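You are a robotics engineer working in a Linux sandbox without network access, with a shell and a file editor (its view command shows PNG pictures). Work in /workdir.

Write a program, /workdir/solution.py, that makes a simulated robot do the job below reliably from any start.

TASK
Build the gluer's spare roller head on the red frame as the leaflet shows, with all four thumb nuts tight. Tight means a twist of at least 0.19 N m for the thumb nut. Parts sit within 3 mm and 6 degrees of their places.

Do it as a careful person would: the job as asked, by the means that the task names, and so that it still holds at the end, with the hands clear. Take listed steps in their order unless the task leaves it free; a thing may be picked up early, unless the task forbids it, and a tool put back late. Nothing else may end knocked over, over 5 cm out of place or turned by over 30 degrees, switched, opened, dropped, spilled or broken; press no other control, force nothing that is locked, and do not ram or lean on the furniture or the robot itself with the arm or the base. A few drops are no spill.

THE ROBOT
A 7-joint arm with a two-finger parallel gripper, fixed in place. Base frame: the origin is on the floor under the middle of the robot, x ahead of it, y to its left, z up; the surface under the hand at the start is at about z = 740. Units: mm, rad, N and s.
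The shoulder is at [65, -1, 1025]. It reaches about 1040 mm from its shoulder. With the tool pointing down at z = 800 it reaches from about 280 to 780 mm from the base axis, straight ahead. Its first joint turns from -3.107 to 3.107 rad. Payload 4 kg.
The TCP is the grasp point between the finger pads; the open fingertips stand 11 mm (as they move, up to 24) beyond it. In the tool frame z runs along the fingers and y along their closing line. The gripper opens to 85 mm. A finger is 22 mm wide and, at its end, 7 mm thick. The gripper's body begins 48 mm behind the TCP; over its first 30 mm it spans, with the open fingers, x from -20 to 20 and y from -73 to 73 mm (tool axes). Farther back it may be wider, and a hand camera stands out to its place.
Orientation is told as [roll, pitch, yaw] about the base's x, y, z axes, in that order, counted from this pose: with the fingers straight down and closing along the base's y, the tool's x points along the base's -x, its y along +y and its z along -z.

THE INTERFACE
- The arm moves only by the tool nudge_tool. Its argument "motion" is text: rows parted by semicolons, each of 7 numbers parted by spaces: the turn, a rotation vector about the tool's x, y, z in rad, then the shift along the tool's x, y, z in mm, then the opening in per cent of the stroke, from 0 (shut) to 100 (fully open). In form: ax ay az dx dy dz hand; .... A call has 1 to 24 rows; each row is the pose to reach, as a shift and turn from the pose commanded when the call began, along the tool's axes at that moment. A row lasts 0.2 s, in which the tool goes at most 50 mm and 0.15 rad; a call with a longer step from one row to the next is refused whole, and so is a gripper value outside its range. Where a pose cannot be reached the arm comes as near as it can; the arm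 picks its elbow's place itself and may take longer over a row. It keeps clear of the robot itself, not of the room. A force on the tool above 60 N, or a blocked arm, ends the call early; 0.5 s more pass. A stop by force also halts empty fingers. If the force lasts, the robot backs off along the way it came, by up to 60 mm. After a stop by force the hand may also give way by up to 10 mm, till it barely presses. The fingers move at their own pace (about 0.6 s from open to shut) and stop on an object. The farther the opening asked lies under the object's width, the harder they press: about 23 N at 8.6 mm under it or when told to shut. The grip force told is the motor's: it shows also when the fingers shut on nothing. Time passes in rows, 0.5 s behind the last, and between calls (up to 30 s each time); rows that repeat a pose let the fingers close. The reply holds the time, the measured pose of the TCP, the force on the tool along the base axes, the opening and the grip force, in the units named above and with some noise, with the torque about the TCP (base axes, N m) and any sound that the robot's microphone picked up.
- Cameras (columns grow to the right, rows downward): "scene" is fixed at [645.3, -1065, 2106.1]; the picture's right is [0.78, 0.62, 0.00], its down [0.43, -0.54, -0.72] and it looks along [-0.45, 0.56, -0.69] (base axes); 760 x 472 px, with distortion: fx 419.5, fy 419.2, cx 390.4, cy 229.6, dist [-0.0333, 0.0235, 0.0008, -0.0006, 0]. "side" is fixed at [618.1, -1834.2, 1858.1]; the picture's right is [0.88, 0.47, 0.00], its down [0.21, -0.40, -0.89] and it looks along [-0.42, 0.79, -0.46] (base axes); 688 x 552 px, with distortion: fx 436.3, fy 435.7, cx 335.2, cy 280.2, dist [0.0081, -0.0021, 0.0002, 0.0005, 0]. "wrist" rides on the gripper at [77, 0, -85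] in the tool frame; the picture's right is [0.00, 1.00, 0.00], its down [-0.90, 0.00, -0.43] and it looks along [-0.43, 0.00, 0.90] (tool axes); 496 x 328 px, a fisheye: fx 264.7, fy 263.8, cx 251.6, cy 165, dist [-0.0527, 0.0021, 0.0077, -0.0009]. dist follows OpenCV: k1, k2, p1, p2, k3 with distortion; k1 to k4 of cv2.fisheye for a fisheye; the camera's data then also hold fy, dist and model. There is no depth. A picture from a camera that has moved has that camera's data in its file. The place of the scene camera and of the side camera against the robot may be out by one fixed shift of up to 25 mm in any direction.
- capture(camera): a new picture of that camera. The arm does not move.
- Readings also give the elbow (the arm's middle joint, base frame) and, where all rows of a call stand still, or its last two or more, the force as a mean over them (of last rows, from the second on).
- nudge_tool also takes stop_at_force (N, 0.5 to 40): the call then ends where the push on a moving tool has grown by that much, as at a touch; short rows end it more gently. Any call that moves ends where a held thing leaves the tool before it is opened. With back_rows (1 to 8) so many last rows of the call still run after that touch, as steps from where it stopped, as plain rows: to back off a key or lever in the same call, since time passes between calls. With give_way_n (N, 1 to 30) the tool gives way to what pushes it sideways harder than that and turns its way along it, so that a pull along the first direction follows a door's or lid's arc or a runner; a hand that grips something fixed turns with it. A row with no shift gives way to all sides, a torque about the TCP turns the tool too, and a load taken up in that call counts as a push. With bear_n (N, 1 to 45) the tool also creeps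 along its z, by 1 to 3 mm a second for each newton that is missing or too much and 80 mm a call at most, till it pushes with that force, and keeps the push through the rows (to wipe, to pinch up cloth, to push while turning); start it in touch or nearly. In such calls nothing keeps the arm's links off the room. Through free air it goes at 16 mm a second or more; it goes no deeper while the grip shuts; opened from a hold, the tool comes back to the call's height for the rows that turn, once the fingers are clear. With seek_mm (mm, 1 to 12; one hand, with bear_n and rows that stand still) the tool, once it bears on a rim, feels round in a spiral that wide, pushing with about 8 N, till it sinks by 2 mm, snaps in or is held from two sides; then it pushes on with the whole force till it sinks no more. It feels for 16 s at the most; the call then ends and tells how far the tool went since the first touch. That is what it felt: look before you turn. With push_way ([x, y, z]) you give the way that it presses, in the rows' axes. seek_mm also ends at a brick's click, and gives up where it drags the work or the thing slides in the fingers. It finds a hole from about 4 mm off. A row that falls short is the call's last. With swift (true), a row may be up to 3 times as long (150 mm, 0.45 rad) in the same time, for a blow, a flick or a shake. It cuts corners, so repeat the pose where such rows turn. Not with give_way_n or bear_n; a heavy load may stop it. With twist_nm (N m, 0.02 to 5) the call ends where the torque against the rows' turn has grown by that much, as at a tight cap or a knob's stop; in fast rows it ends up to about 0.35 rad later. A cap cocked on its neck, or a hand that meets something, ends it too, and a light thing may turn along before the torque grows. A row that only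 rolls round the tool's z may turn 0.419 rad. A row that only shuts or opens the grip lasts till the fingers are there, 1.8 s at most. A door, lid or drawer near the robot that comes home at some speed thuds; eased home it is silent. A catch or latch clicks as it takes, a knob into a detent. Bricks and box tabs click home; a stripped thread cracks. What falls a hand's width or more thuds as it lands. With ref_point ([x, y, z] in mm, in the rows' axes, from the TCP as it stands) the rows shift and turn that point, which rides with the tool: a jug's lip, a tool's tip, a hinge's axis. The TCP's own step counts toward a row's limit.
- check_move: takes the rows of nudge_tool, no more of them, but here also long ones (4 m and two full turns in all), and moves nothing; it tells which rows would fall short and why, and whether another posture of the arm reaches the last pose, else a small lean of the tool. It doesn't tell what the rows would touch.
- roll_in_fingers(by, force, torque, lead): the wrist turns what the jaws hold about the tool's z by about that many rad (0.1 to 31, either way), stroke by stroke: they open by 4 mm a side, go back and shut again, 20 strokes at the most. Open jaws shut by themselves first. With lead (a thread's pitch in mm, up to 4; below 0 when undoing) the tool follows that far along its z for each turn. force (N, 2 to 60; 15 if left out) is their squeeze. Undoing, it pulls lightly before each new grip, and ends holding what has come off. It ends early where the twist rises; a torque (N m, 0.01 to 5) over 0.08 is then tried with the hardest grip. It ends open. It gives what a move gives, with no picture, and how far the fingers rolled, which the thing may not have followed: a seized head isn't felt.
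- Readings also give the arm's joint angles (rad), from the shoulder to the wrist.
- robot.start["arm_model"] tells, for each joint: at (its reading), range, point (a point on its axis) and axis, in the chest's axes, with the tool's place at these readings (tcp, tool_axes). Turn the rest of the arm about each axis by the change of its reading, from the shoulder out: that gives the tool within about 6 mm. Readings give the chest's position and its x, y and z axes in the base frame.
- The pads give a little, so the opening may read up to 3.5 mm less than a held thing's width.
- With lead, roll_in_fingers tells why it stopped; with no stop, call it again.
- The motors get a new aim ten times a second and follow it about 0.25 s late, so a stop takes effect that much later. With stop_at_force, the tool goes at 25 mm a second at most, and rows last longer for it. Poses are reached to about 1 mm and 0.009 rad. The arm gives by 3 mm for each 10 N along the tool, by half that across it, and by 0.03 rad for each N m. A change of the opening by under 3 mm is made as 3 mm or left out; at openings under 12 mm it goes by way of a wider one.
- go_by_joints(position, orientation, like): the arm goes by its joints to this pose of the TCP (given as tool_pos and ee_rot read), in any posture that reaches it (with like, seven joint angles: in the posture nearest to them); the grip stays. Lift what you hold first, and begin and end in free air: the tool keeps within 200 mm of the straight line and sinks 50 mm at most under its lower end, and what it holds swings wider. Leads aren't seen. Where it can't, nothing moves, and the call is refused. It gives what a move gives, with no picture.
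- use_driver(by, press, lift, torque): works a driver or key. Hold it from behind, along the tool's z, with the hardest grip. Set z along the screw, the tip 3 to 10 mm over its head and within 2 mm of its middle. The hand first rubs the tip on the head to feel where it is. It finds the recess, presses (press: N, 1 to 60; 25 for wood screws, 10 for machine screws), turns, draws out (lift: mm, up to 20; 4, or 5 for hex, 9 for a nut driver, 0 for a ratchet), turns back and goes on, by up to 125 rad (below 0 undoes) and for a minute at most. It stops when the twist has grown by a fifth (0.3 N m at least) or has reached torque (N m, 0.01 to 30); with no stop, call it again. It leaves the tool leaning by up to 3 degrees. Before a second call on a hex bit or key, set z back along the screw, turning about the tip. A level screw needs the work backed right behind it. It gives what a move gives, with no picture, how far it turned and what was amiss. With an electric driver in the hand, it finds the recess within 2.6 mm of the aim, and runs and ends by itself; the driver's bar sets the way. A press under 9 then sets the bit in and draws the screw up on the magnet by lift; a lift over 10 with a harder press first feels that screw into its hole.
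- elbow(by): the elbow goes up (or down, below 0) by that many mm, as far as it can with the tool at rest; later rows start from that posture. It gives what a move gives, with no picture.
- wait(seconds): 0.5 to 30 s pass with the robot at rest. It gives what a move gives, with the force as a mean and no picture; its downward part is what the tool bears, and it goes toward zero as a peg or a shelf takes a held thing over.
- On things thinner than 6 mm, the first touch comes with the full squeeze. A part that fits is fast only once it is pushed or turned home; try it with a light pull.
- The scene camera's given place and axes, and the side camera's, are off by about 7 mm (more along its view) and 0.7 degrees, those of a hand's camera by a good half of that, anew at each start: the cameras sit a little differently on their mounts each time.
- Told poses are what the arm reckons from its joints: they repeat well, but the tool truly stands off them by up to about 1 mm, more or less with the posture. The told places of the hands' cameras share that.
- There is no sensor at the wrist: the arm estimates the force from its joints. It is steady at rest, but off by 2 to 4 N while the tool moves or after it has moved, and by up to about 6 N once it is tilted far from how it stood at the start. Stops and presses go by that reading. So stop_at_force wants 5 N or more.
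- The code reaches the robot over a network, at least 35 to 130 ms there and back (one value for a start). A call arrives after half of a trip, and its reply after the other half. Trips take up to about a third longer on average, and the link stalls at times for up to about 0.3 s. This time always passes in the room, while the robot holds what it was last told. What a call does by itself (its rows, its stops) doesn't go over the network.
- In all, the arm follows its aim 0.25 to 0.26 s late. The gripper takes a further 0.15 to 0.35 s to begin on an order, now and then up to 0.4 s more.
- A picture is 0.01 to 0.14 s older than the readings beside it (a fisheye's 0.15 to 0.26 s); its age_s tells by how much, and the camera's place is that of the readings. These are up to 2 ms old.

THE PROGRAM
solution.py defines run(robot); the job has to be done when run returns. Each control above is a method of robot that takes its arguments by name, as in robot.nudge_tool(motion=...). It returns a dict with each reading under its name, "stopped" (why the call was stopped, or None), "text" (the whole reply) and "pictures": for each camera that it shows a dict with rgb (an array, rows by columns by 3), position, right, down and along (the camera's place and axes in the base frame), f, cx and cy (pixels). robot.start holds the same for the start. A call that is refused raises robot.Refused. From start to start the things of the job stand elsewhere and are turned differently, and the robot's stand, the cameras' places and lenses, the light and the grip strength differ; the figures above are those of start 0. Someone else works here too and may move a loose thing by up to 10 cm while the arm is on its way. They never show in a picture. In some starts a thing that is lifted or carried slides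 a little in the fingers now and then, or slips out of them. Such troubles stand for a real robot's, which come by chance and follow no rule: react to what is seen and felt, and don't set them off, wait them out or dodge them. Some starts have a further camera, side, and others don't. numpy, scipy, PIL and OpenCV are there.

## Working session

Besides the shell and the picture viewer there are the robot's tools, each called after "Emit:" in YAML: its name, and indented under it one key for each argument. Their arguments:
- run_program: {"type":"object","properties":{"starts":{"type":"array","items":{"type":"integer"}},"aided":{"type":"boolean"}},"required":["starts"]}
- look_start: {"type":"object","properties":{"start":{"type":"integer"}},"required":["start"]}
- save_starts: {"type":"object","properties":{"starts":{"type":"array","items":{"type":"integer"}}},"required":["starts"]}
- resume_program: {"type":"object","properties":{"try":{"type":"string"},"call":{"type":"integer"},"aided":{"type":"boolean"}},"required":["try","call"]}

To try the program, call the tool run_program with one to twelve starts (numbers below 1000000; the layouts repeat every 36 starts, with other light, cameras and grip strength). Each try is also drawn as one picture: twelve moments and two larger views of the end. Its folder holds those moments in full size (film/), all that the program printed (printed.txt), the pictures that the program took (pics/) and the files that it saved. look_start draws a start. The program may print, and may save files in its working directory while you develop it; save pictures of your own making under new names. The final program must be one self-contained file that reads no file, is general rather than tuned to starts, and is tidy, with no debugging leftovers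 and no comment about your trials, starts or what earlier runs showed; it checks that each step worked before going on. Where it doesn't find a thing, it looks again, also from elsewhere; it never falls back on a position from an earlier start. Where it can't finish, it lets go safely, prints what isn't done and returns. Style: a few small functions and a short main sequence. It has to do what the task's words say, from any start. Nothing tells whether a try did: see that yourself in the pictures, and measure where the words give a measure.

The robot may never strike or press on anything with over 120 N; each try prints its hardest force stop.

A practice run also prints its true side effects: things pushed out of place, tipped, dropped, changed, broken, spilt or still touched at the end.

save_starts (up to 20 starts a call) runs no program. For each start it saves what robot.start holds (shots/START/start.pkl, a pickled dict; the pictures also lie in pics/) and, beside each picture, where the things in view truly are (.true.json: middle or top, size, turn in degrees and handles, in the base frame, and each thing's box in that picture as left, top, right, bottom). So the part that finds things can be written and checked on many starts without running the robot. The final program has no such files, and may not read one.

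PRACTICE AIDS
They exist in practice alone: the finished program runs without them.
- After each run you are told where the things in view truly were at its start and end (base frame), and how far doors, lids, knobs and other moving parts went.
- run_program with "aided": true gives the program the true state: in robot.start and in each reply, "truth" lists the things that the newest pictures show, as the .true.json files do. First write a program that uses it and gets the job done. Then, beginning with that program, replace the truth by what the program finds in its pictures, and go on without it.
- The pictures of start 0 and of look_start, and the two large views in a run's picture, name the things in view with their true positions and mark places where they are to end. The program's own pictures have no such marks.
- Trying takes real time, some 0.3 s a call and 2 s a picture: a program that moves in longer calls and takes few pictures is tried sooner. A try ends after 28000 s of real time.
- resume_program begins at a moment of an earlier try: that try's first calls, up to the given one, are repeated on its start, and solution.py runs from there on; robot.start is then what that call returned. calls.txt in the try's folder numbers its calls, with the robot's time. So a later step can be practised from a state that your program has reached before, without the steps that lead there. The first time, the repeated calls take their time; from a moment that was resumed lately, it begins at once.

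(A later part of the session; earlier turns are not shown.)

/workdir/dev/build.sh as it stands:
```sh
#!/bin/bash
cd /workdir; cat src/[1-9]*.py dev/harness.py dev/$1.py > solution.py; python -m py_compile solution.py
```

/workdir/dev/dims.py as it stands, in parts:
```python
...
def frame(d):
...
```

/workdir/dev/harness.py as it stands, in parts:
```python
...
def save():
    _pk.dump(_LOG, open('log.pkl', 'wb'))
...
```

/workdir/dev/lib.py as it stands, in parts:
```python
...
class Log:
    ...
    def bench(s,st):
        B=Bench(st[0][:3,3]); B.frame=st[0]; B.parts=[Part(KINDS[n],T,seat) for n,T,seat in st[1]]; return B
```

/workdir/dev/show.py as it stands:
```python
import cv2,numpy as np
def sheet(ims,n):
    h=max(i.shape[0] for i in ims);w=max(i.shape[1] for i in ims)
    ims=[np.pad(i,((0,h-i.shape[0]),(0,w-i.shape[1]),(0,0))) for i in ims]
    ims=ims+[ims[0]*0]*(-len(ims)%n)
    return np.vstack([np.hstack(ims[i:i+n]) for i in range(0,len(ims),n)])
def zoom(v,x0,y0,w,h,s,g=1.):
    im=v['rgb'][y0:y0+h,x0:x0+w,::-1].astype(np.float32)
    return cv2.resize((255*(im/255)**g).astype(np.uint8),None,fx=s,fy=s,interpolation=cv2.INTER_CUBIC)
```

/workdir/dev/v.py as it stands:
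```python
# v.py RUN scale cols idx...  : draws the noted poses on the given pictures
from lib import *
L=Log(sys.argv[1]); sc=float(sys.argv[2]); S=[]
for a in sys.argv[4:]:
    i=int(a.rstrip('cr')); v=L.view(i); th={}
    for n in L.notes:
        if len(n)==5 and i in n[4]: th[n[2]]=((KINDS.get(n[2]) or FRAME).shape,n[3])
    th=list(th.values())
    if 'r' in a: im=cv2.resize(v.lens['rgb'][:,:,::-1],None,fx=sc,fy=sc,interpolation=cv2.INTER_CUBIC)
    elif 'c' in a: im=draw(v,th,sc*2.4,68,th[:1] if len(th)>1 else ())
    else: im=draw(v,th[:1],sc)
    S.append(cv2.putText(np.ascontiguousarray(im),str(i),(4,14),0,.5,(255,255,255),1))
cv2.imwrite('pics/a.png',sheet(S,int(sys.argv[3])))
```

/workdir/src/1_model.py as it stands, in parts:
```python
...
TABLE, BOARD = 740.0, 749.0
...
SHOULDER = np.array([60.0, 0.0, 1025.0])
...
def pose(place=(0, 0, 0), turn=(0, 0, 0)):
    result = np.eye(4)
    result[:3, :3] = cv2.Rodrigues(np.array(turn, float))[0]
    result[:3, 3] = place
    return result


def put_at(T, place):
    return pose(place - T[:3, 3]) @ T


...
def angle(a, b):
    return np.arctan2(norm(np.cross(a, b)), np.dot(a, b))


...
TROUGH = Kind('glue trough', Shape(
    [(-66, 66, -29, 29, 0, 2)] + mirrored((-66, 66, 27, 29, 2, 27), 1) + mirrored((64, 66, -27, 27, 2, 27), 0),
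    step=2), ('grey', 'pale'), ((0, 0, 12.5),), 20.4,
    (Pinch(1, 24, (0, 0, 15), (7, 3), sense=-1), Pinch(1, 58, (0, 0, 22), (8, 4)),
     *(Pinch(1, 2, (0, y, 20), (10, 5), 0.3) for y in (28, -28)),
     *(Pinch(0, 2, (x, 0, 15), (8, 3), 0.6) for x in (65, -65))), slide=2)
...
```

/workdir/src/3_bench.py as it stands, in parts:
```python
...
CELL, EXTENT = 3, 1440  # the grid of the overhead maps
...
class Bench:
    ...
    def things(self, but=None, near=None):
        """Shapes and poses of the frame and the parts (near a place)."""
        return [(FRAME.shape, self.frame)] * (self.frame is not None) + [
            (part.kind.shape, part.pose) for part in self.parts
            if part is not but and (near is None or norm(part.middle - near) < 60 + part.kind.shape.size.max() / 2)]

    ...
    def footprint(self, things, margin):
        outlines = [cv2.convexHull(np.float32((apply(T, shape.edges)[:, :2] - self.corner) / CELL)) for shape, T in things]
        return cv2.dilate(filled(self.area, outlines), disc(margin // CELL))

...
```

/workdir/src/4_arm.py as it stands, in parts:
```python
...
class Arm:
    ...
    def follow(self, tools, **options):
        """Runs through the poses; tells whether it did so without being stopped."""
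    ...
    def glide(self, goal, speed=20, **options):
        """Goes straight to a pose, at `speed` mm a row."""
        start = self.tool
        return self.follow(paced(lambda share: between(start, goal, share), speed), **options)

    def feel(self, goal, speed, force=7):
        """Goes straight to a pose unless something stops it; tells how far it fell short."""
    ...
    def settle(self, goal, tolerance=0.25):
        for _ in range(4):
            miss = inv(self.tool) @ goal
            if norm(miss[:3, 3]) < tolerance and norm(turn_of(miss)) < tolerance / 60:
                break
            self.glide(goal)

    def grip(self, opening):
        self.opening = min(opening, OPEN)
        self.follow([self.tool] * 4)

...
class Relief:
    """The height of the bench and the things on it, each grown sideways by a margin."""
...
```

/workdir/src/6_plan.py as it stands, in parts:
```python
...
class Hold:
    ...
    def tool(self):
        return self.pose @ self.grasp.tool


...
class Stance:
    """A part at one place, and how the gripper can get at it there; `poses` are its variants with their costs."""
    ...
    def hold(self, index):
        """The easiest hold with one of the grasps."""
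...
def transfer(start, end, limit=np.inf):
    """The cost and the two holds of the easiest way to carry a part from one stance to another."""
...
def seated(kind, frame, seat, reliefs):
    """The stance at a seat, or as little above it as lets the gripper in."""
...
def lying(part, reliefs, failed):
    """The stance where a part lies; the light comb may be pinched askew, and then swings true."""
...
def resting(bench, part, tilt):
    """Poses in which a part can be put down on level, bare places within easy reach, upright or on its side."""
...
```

Emit:
resume_program:
  try: "013_start0"
  call: 98

```text
start 0: the program ran to its end; ended at 262 s after 40 calls; force stops 0; side effects: none; picture: runs/014_start0/film.png
truly, at the start (base frame, mm): roller frame middle [480.0, 292.0, 823.0], turned -45.0 degrees; glue trough middle [804.0, 126.0, 762.0], turned -164.0 degrees; short bearing block middle [297.0, 305.0, 750.0], turned 117.0 degrees; tall bearing block middle [112.0, 513.0, 773.0], turned -177.0 degrees; keeper block middle [176.0, 470.0, 759.0], turned -48.0 degrees; green buffer middle [127.0, 328.0, 749.0], turned -37.0 degrees; bridge bar middle [74.0, 449.0, 763.0], turned 45.0 degrees; short bearing block middle [540.0, 80.0, 760.0], turned -45.0 degrees; tall bearing block middle [644.0, -16.0, 773.0], turned -30.0 degrees; keeper block middle [667.0, -47.0, 759.0], turned -45.0 degrees; green buffer middle [547.0, -6.0, 758.0], turned 145.0 degrees; bridge bar middle [491.0, 32.0, 763.0], turned 45.0 degrees; ribbed glue roller middle [245.0, 493.0, 775.0], turned -45.0 degrees; chrome roller middle [663.0, 76.0, 775.0], turned -45.0 degrees; brass feed plate middle [308.0, 574.0, 764.0], turned -174.0 degrees;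 stripper comb middle [710.0, 253.0, 753.0], turned 110.0 degrees
truly, at the end (base frame, mm): roller frame middle [480.0, 292.0, 823.0], turned -45.0 degrees; glue trough middle [7.0, 575.0, 753.0], turned -134.0 degrees; short bearing block middle [297.0, 305.0, 750.0], turned 117.0 degrees; tall bearing block middle [112.0, 513.0, 773.0], turned -177.0 degrees; keeper block middle [176.0, 470.0, 759.0], turned -48.0 degrees; green buffer middle [127.0, 328.0, 749.0], turned -37.0 degrees; bridge bar middle [74.0, 449.0, 763.0], turned 45.0 degrees; short bearing block middle [540.0, 80.0, 760.0], turned -45.0 degrees; tall bearing block middle [644.0, -16.0, 773.0], turned -31.0 degrees; keeper block middle [667.0, -47.0, 759.0], turned -45.0 degrees; green buffer middle [547.0, -6.0, 758.0], turned 145.0 degrees; bridge bar middle [491.0, 32.0, 763.0], turned 45.0 degrees; ribbed glue roller middle [245.0, 493.0, 775.0], turned -45.0 degrees; chrome roller middle [663.0, 76.0, 775.0], turned -45.0 degrees; brass feed plate middle [308.0, 574.0, 764.0], turned -174.0 degrees; stripper comb middle [710.0, 253.0, 753.0], turned 110.0 degrees
[  8.4 575.4 775.9] 36.3
36 36.3 0.1 [0.3, 0.3, -0.1] 776.0 None
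  up 36.3 0.1 [0.2, 0.0, -2.2] None
42 41.2 0.4 [0.3, -0.5, 0.6] 776.1 None
  up 41.9 0.1 [-0.1, 1.0, -0.5] None
48 48.5 0.3 [0.1, 1.0, 1.8] 788.2 None
  up 48.5 0.1 [0.6, 0.1, -0.7] None
56 56.1 0.1 [-0.4, -0.1, 0.7] 787.5 None
  up 56.1 0.0 [0.4, -0.2, 0.0] None
70 70.0 0.1 [-0.7, 0.2, 0.8] 786.6 None
  up 70.0 0.0 [0.1, 0.0, -0.5] None
```

```bash
cd /workdir && python dev/v.py 014_start0 0.9 3 0r 1r 2r 3r 4r 5r 6r 7r 8r
```

```text
(no output)
```

View /workdir/pics/a.png

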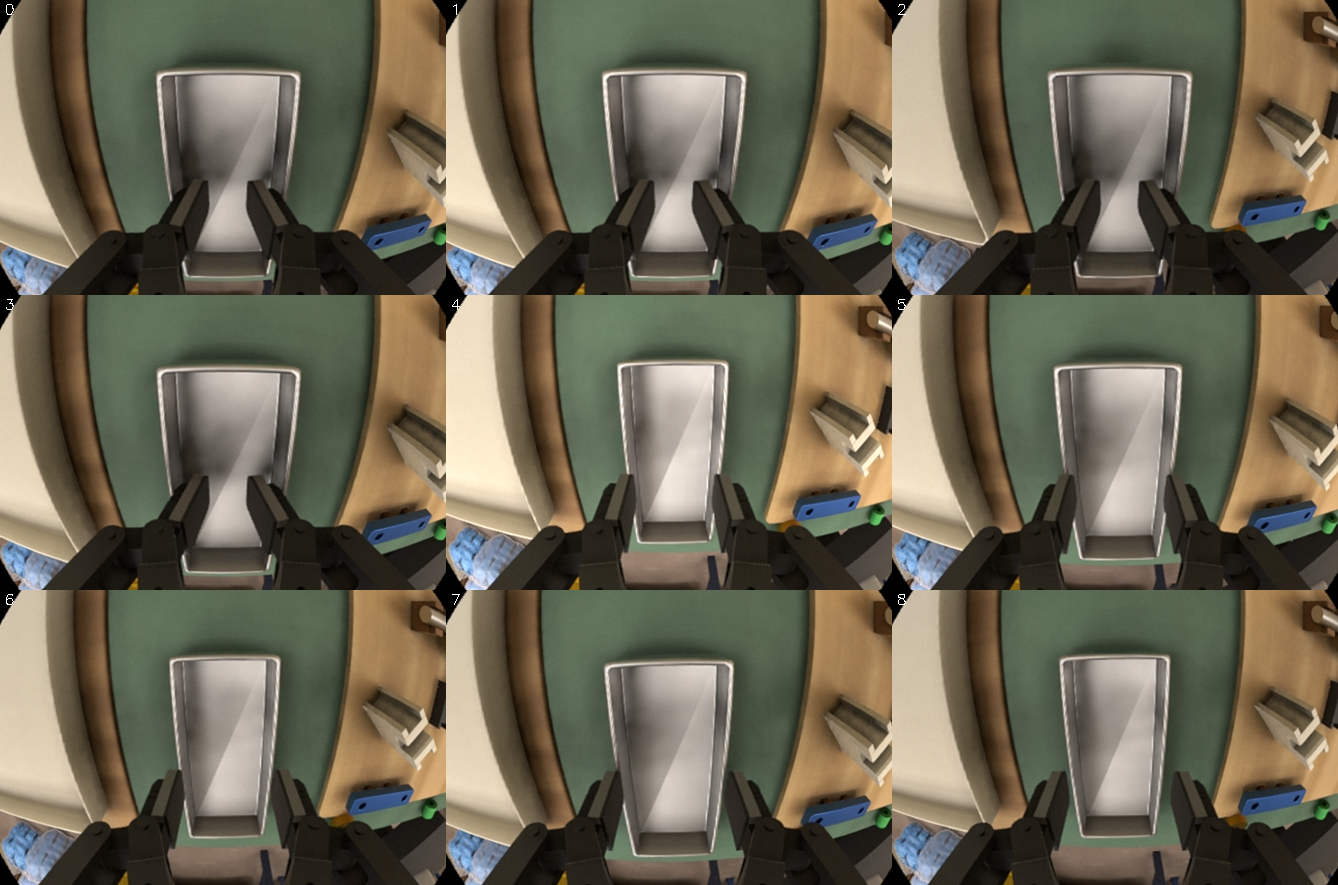

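```bash
cd /workdir && cat > dev/x4.py <<'EOF'
def run(robot):
    def where():
        arm.follow([arm.tool]); r=robot.capture(camera='wrist')
        t=[t for t in r['truth'] if 'trough' in t['name']][0]
        return np.round(np.array(t['middle'])-arm.tool[:3,3],1)
    try:
        arm=Arm(robot); arm.opening=14; T0=arm.tool
        print(robot.capture(camera='wrist')['truth'][0])
        for dz,w in ((0,27),(0,30),(0,33),(-6,27),(-6,30),(-6,33),(-8,30)):
            T=pose(Z*dz)@T0; T=pose(where()*(1,1,0))@put_at(T,np.r_[arm.tool[:2,3],T[2,3]])
            arm.settle(T); a=where(); arm.grip(w); b=where()
            arm.glide(pose(Z*8)@T,4); c=where()
            if abs(c[2]-b[2])<3:
                for k in range(3):
                    arm.follow([pose(Z*(8+40))@T,pose(Z*(8+80))@T]); arm.follow([pose(Z*88+X*40)@T,pose(Z*88)@T,pose(Z*88+Y*40)@T,pose(Z*88)@T]); arm.glide(pose(Z*8)@T,40)
            d=where(); print(dz,w,arm.width,a,b,c,d)
            arm.feel(T,2); arm.grip(14); 
    finally: save()
EOF
dev/build.sh x4
```

```text
(no output)
```

Emit:
resume_program:
  try: "013_start0"
  call: 97
  aided: true

```text
start 0: the program crashed; ended at 210 s after 3 calls; force stops 0; side effects: none; picture: runs/015_start0/film.png
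truly, at the start (base frame, mm): roller frame middle [480.0, 292.0, 823.0], turned -45.0 degrees; glue trough middle [804.0, 126.0, 762.0], turned -164.0 degrees; short bearing block middle [297.0, 305.0, 750.0], turned 117.0 degrees; tall bearing block middle [112.0, 513.0, 773.0], turned -177.0 degrees; keeper block middle [176.0, 470.0, 759.0], turned -48.0 degrees; green buffer middle [127.0, 328.0, 749.0], turned -37.0 degrees; bridge bar middle [74.0, 449.0, 763.0], turned 45.0 degrees; short bearing block middle [540.0, 80.0, 760.0], turned -45.0 degrees; tall bearing block middle [644.0, -16.0, 773.0], turned -30.0 degrees; keeper block middle [667.0, -47.0, 759.0], turned -45.0 degrees; green buffer middle [547.0, -6.0, 758.0], turned 145.0 degrees; bridge bar middle [491.0, 32.0, 763.0], turned 45.0 degrees; ribbed glue roller middle [245.0, 493.0, 775.0], turned -45.0 degrees; chrome roller middle [663.0, 76.0, 775.0], turned -45.0 degrees; brass feed plate middle [308.0, 574.0, 764.0], turned -174.0 degrees; stripper comb middle [710.0, 253.0, 753.0], turned 110.0 degrees
truly, at the end (base frame, mm): roller frame middle [480.0, 292.0, 823.0], turned -45.0 degrees; glue trough middle [9.0, 575.0, 753.0], turned -135.0 degrees; short bearing block middle [297.0, 305.0, 750.0], turned 117.0 degrees; tall bearing block middle [112.0, 513.0, 773.0], turned -177.0 degrees; keeper block middle [176.0, 470.0, 759.0], turned -48.0 degrees; green buffer middle [127.0, 328.0, 749.0], turned -37.0 degrees; bridge bar middle [74.0, 449.0, 763.0], turned 45.0 degrees; short bearing block middle [540.0, 80.0, 760.0], turned -45.0 degrees; tall bearing block middle [644.0, -16.0, 773.0], turned -31.0 degrees; keeper block middle [667.0, -47.0, 759.0], turned -45.0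 degrees; green buffer middle [547.0, -6.0, 758.0], turned 145.0 degrees; bridge bar middle [491.0, 32.0, 763.0], turned 45.0 degrees; ribbed glue roller middle [245.0, 493.0, 775.0], turned -45.0 degrees; chrome roller middle [663.0, 76.0, 775.0], turned -45.0 degrees; brass feed plate middle [308.0, 574.0, 764.0], turned -174.0 degrees; stripper comb middle [710.0, 253.0, 753.0], turned 110.0 degrees
{'name': 'roller frame', 'centre': [480.0, 292.0, 823.0], 'size': [230.0, 160.0, 166.0], 'yaw': -45.0, 'tilt': 0, 'foot_top_z': [740.0, 906.0]}
Traceback (most recent call last):
  File "solution.py", line 1552, in run
    T=pose(Z*dz)@T0; T=pose(where()*(1,1,0))@put_at(T,np.r_[arm.tool[:2,3],T[2,3]])
                            ~~~~~^^
  File "solution.py", line 1547, in where
    return np.round(np.array(t['middle'])-arm.tool[:3,3],1)
                             ~^^^^^^^^^^
KeyError: 'middle'
```

```bash
cd /workdir && sed -i "s/t\['middle'\]/t['centre']/; /print(robot.capture/d" dev/x4.py && dev/build.sh x4
```

```text
(no output)
```

Emit:
resume_program:
  try: "013_start0"
  call: 97
  aided: true

```text
start 0: the program ran to its end; ended at 409 s after 186 calls; force stops 0; side effects: none; picture: runs/016_start0/film.png
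truly, at the start (base frame, mm): roller frame middle [480.0, 292.0, 823.0], turned -45.0 degrees; glue trough middle [804.0, 126.0, 762.0], turned -164.0 degrees; short bearing block middle [297.0, 305.0, 750.0], turned 117.0 degrees; tall bearing block middle [112.0, 513.0, 773.0], turned -177.0 degrees; keeper block middle [176.0, 470.0, 759.0], turned -48.0 degrees; green buffer middle [127.0, 328.0, 749.0], turned -37.0 degrees; bridge bar middle [74.0, 449.0, 763.0], turned 45.0 degrees; short bearing block middle [540.0, 80.0, 760.0], turned -45.0 degrees; tall bearing block middle [644.0, -16.0, 773.0], turned -30.0 degrees; keeper block middle [667.0, -47.0, 759.0], turned -45.0 degrees; green buffer middle [547.0, -6.0, 758.0], turned 145.0 degrees; bridge bar middle [491.0, 32.0, 763.0], turned 45.0 degrees; ribbed glue roller middle [245.0, 493.0, 775.0], turned -45.0 degrees; chrome roller middle [663.0, 76.0, 775.0], turned -45.0 degrees; brass feed plate middle [308.0, 574.0, 764.0], turned -174.0 degrees; stripper comb middle [710.0, 253.0, 753.0], turned 110.0 degrees
truly, at the end (base frame, mm): roller frame middle [480.0, 292.0, 823.0], turned -45.0 degrees; glue trough middle [10.0, 576.0, 753.0], turned -135.0 degrees; short bearing block middle [297.0, 305.0, 750.0], turned 117.0 degrees; tall bearing block middle [112.0, 513.0, 773.0], turned -177.0 degrees; keeper block middle [176.0, 470.0, 759.0], turned -48.0 degrees; green buffer middle [127.0, 328.0, 749.0], turned -37.0 degrees; bridge bar middle [74.0, 449.0, 763.0], turned 45.0 degrees; short bearing block middle [540.0, 80.0, 760.0], turned -45.0 degrees; tall bearing block middle [644.0, -16.0, 773.0], turned -31.0 degrees; keeper block middle [667.0, -47.0, 759.0], turned -45.0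 degrees; green buffer middle [547.0, -6.0, 758.0], turned 145.0 degrees; bridge bar middle [491.0, 32.0, 763.0], turned 45.0 degrees; ribbed glue roller middle [245.0, 493.0, 775.0], turned -45.0 degrees; chrome roller middle [663.0, 76.0, 775.0], turned -45.0 degrees; brass feed plate middle [308.0, 574.0, 764.0], turned -174.0 degrees; stripper comb middle [710.0, 253.0, 753.0], turned 110.0 degrees
0 27 25.7 [  0.    0.2 -23.6] [  0.    0.2 -23.6] [ -0.2  -0.6 -22.9] [  0.1  -0.1 -23.5]
0 30 29.0 [ -0.4  -0.3 -22.7] [ -0.4  -1.3 -21.8] [ -0.4  -0.7 -22.3] [ -0.9  -1.2 -21.9]
0 33 33.3 [  0.6   0.1 -23.2] [  0.6   0.1 -22.1] [  0.9  -0.1 -22.1] [  0.1   0.4 -22.1]
-6 27 25.1 [  0.1   0.1 -17.6] [  0.1   0.1 -17.7] [  0.2   0.1 -17.6] [  0.4  -0.2 -17.2]
-6 30 29.0 [ -0.2  -0.1 -17.8] [  0.7   0.  -17.9] [  0.5   0.  -17.6] [ -0.1  -0.1 -17.6]
-6 33 33.3 [  0.1   0.5 -17.9] [  0.    0.6 -17.8] [  0.3   0.8 -17.8] [  0.5  -0.2 -17.4]
-8 30 28.7 [ -0.7   0.6 -15.4] [  0.2  -0.4 -14.5] [  0.3  -0.1 -15.3] [ -0.4   0.1 -14.9]
```

```bash
cd /workdir && cat dev/t9.py; cat > dev/t11.py <<'EOF'
from lib import *
def bench_at(L,pic):
    st=[n for n in L.notes if n[1]=='state' and n[0]<=pic][-1][2]; B=L.bench(st)
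    m=[n for n in L.notes if n[1]=='maps' and n[0]<=pic][-1]
    B.corner=m[2]; steps=np.arange(EXTENT//CELL)*CELL+CELL//2
    B.cells=np.dstack([*np.meshgrid(B.corner[0]+steps,B.corner[1]+steps),np.zeros((len(steps),)*2)])
    B.ground=m[3]+740.; B.bare=m[4]; B.area=m[5]; B.boards=m[6]
    return B
if __name__=='__main__':
    L=Log('013_start4'); B=bench_at(L,22)
    p=[p for p in B.parts if p.kind is TROUGH][0]
    p.pose=[n for n in L.notes if n[1]=='inspect'][0][3]
    R=[Relief(B,m,p) for m in (0,2,4)]
    S=lying(p,R,[])
    print(len(S.grasps))
    for i,g in enumerate(S.grasps):
        if np.isfinite(S.costs[i].min()): print(g.pinch.width,g.pinch.middle,np.round(np.degrees(angle(g.tool[:3,2],-Z))),np.round(g.tool[:3,3]),S.costs[i].min().round(2),S.hold(i).cost)
    for pin in TROUGH.pinches: print(pin.width,pin.middle,sorted({round(np.degrees(angle(g.tool[:3,2],-Z))) for g in S.grasps if g.pinch is pin}))
EOF
python dev/t11.py
```

```text
from lib import *
import json
def truth_bench(s):
    truth={}
    for f in glob.glob(f'/workdir/shots/{s}/pics/*.true.json'):
        d=json.load(open(f))
        for t in (d if isinstance(d,list) else d.get('things',d)): truth[(t['name'],tuple(t['centre']))]=t
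    return list(truth.values())
def load(s):
    fr,co,gr,ba,ar,res=pickle.load(open(f'dev/res{s}.pkl','rb'))
    B=Bench(fr[:3,3]); B.corner=co; B.frame=fr; B.ground=gr; B.bare=ba; B.area=ar; B.parts=[Part(KINDS[n],T) for n,T,_ in res]
    return B
def desc(h):
    if h is None: return '-'
    g=h.grasp.tool; return f"w{h.grasp.pinch.width:.0f} o{h.opening:.0f} lean{np.degrees(angle(h.tool[:3,2],-Z)):.0f} c{h.cost:.1f}"
if __name__=='__main__':
  s=int(sys.argv[1]); B=load(s); t0=time.time(); out=[]
  for k in LEAFLET:
    for seat in k.seats:
        p=[p for p in B.parts if p.kind is k and p.seat is None][0]
        msg=''; n=0; r=norm(p.middle[:2]-SHOULDER[:2]); t=np.degrees(angle(p.pose[:3,2],Z))
        for n in range(4):
            try: h1,h2,done=plan(B,p,seat)
            except TypeError: msg+=' NONE'; n=9; break
            msg+=f' [{desc(h1)} cant{np.degrees(norm(turn_of(inv(h1.pose)@p.pose))) if k is COMB else 0:.0f} > {desc(h2)}]'; p.pose=h2.pose
            if done: msg+=f' rise{h2.pose[2,3]-740-seat[2]:.0f}'; break
        if n or h1.cost>.8 or h2.cost>1.7: out.append(f'{k.name[:6]} r{r:.0f} t{t:.0f}'+msg)
        p.pose=B.frame@pose(seat); p.seat=seat
  print(s,f'{time.time()-t0:.0f}s',*out,sep='\n  ')
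626
2 (65, 0, 15) 30.0 [65.  8. 29.] 0.27 0.33649393236543523
2 (65, 0, 15) 30.0 [65.  4. 32.] 0.27 0.2692291879291928
2 (65, 0, 15) 30.0 [65. 11. 33.] 0.27 0.2697445868005434
2 (65, 0, 15) 30.0 [65.  6. 36.] 0.27 0.2693355039452725
2 (65, 0, 15) 40.0 [65.  7. 31.] 0.49 0.4854770058610309
2 (65, 0, 15) 40.0 [65. 10. 35.] 0.49 0.4857200997023026
2 (65, 0, 15) 40.0 [65.  7. 31.] 0.52 0.51786565444378
2 (65, 0, 15) 40.0 [65. 10. 35.] 0.52 0.5176225606025082
2 (65, 0, 15) 30.0 [65.  8. 29.] 0.32 0.3907993258832906
2 (65, 0, 15) 30.0 [65.  4. 32.] 0.32 0.3243584497530991
2 (65, 0, 15) 30.0 [65. 11. 33.] 0.32 0.3238430508817485
2 (65, 0, 15) 30.0 [65.  6. 36.] 0.32 0.3242521337370194
2 (-65, 0, 15) 40.0 [-65.  -7.  31.] 0.52 0.5178656544437805
2 (-65, 0, 15) 40.0 [-65. -10.  35.] 0.52 0.5176225606025089
2 (-65, 0, 15) 30.0 [-65.  -8.  29.] 0.32 0.390799325883291
2 (-65, 0, 15) 30.0 [-65.  -4.  32.] 0.32 0.3243584497530995
2 (-65, 0, 15) 30.0 [-65. -11.  33.] 0.32 0.3238430508817489
2 (-65, 0, 15) 30.0 [-65.  -6.  36.] 0.32 0.32425213373701983
2 (-65, 0, 15) 30.0 [-65.  -8.  29.] 0.27 0.3364939323654357
2 (-65, 0, 15) 30.0 [-65.  -4.  32.] 0.27 0.2692291879291933
2 (-65, 0, 15) 30.0 [-65. -11.  33.] 0.27 0.26974458680054386
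2 (-65, 0, 15) 30.0 [-65.  -6.  36.] 0.27 0.26933550394527295
2 (-65, 0, 15) 40.0 [-65.  -7.  31.] 0.49 0.4854770058610315
2 (-65, 0, 15) 40.0 [-65. -10.  35.] 0.49 0.4857200997023032
24 (0, 0, 15) [0, 10, 20, 30, 40]
58 (0, 0, 22) [0, 10, 20, 30, 40, 50]
2 (0, 28, 20) [0, 10, 20, 30, 40, 50]
2 (0, -28, 20) [0, 10, 20, 30, 40, 50]
2 (65, 0, 15) [0, 10, 20, 30, 40]
2 (-65, 0, 15) [0, 10, 20, 30, 40]
```

```bash
cd /workdir && cat > dev/t12.py <<'EOF'
from t11 import *
L=Log('013_start4'); B=bench_at(L,22)
B.frame=[n for n in L.notes if n[1]=='state'][-1][2][0]
print(B.frame[:3,3])
p=[p for p in B.parts if p.kind is TROUGH][0]
p.pose=[n for n in L.notes if n[1]=='inspect'][0][3]
R=[Relief(B,m,p) for m in (0,2,4)]
S=lying(p,R,[]); E=seated(TROUGH,B.frame,TROUGH.seats[0],R)
print([ (g.pinch.width, round(E.hold(i).cost,2)) for i,g in enumerate(E.grasps) if np.isfinite(E.hold(i).cost)])
for T,c in resting(B,p,0)[:20]:
    st=Stance(TROUGH,[(T,c)],R); print(np.round(T[:3,3]),round(c,2),round(transfer(S,st)[0],2),round(transfer(st,E)[0],2))
EOF
python dev/t12.py
```

```text
[559.49523555 464.56986892 739.99994033]
[(24, np.float64(0.49)), (24, np.float64(0.49))]
[938. 105. 740.] 0.86 inf inf
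[281. 909. 740.] 1.07 3.41 inf
[833.   0. 740.] 0.68 inf inf
[893.  57. 740.] 0.74 inf inf
[950. 117. 740.] 0.79 inf inf
[842.   6. 740.] 0.57 inf inf
[899.  63. 740.] 0.63 inf inf
[950. 126. 740.] 0.75 inf inf
[854.  15. 740.] 0.41 2.82 inf
[380. 441. 740.] 0.46 2.06 1.11
[911.  72. 740.] 0.47 inf inf
[392. 438. 740.] 0.47 2.06 1.11
[842.   6. 740.] 0.57 2.13 inf
[896.  66. 740.] 0.6 3.01 inf
[836.   0. 740.] 0.69 2.24 inf
[893.  63. 740.] 0.72 2.35 inf
[ 95. 735. 740.] 0.84 2.43 inf
[902.  69. 740.] 0.81 2.38 inf
[554. 762. 740.] 0.98 inf inf
[563. 696. 740.] 0.86 inf inf
```

```bash
cd /workdir && cat > dev/t13.py <<'EOF'
from t11 import *
S=[]
for s in sys.argv[1:]:
    L=Log(s); B=bench_at(L,15)
    im=np.zeros(B.bare.shape+(3,),np.uint8); im[B.area>0]=(60,60,60); im[B.bare&(B.ground==TABLE)]=(60,140,60); im[B.bare&(B.ground==BOARD)]=(90,150,200); im[B.ground>BOARD]=(200,200,200)
    im[B.footprint(B.things(),0)>0]=(0,0,220)
    c=tuple(int(x) for x in (SHOULDER[:2]-B.corner)/CELL)
    for r in (300,500,690): cv2.circle(im,c,r//CELL,(255,255,0),1)
    S.append(cv2.putText(im,s,(4,14),0,.5,(255,255,255),1))
cv2.imwrite('pics/a.png',sheet(S,3))
EOF
python dev/t13.py 013_start4 013_start12 013_start3 013_start0 013_start16 013_start19
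```

```text
(no output)
```

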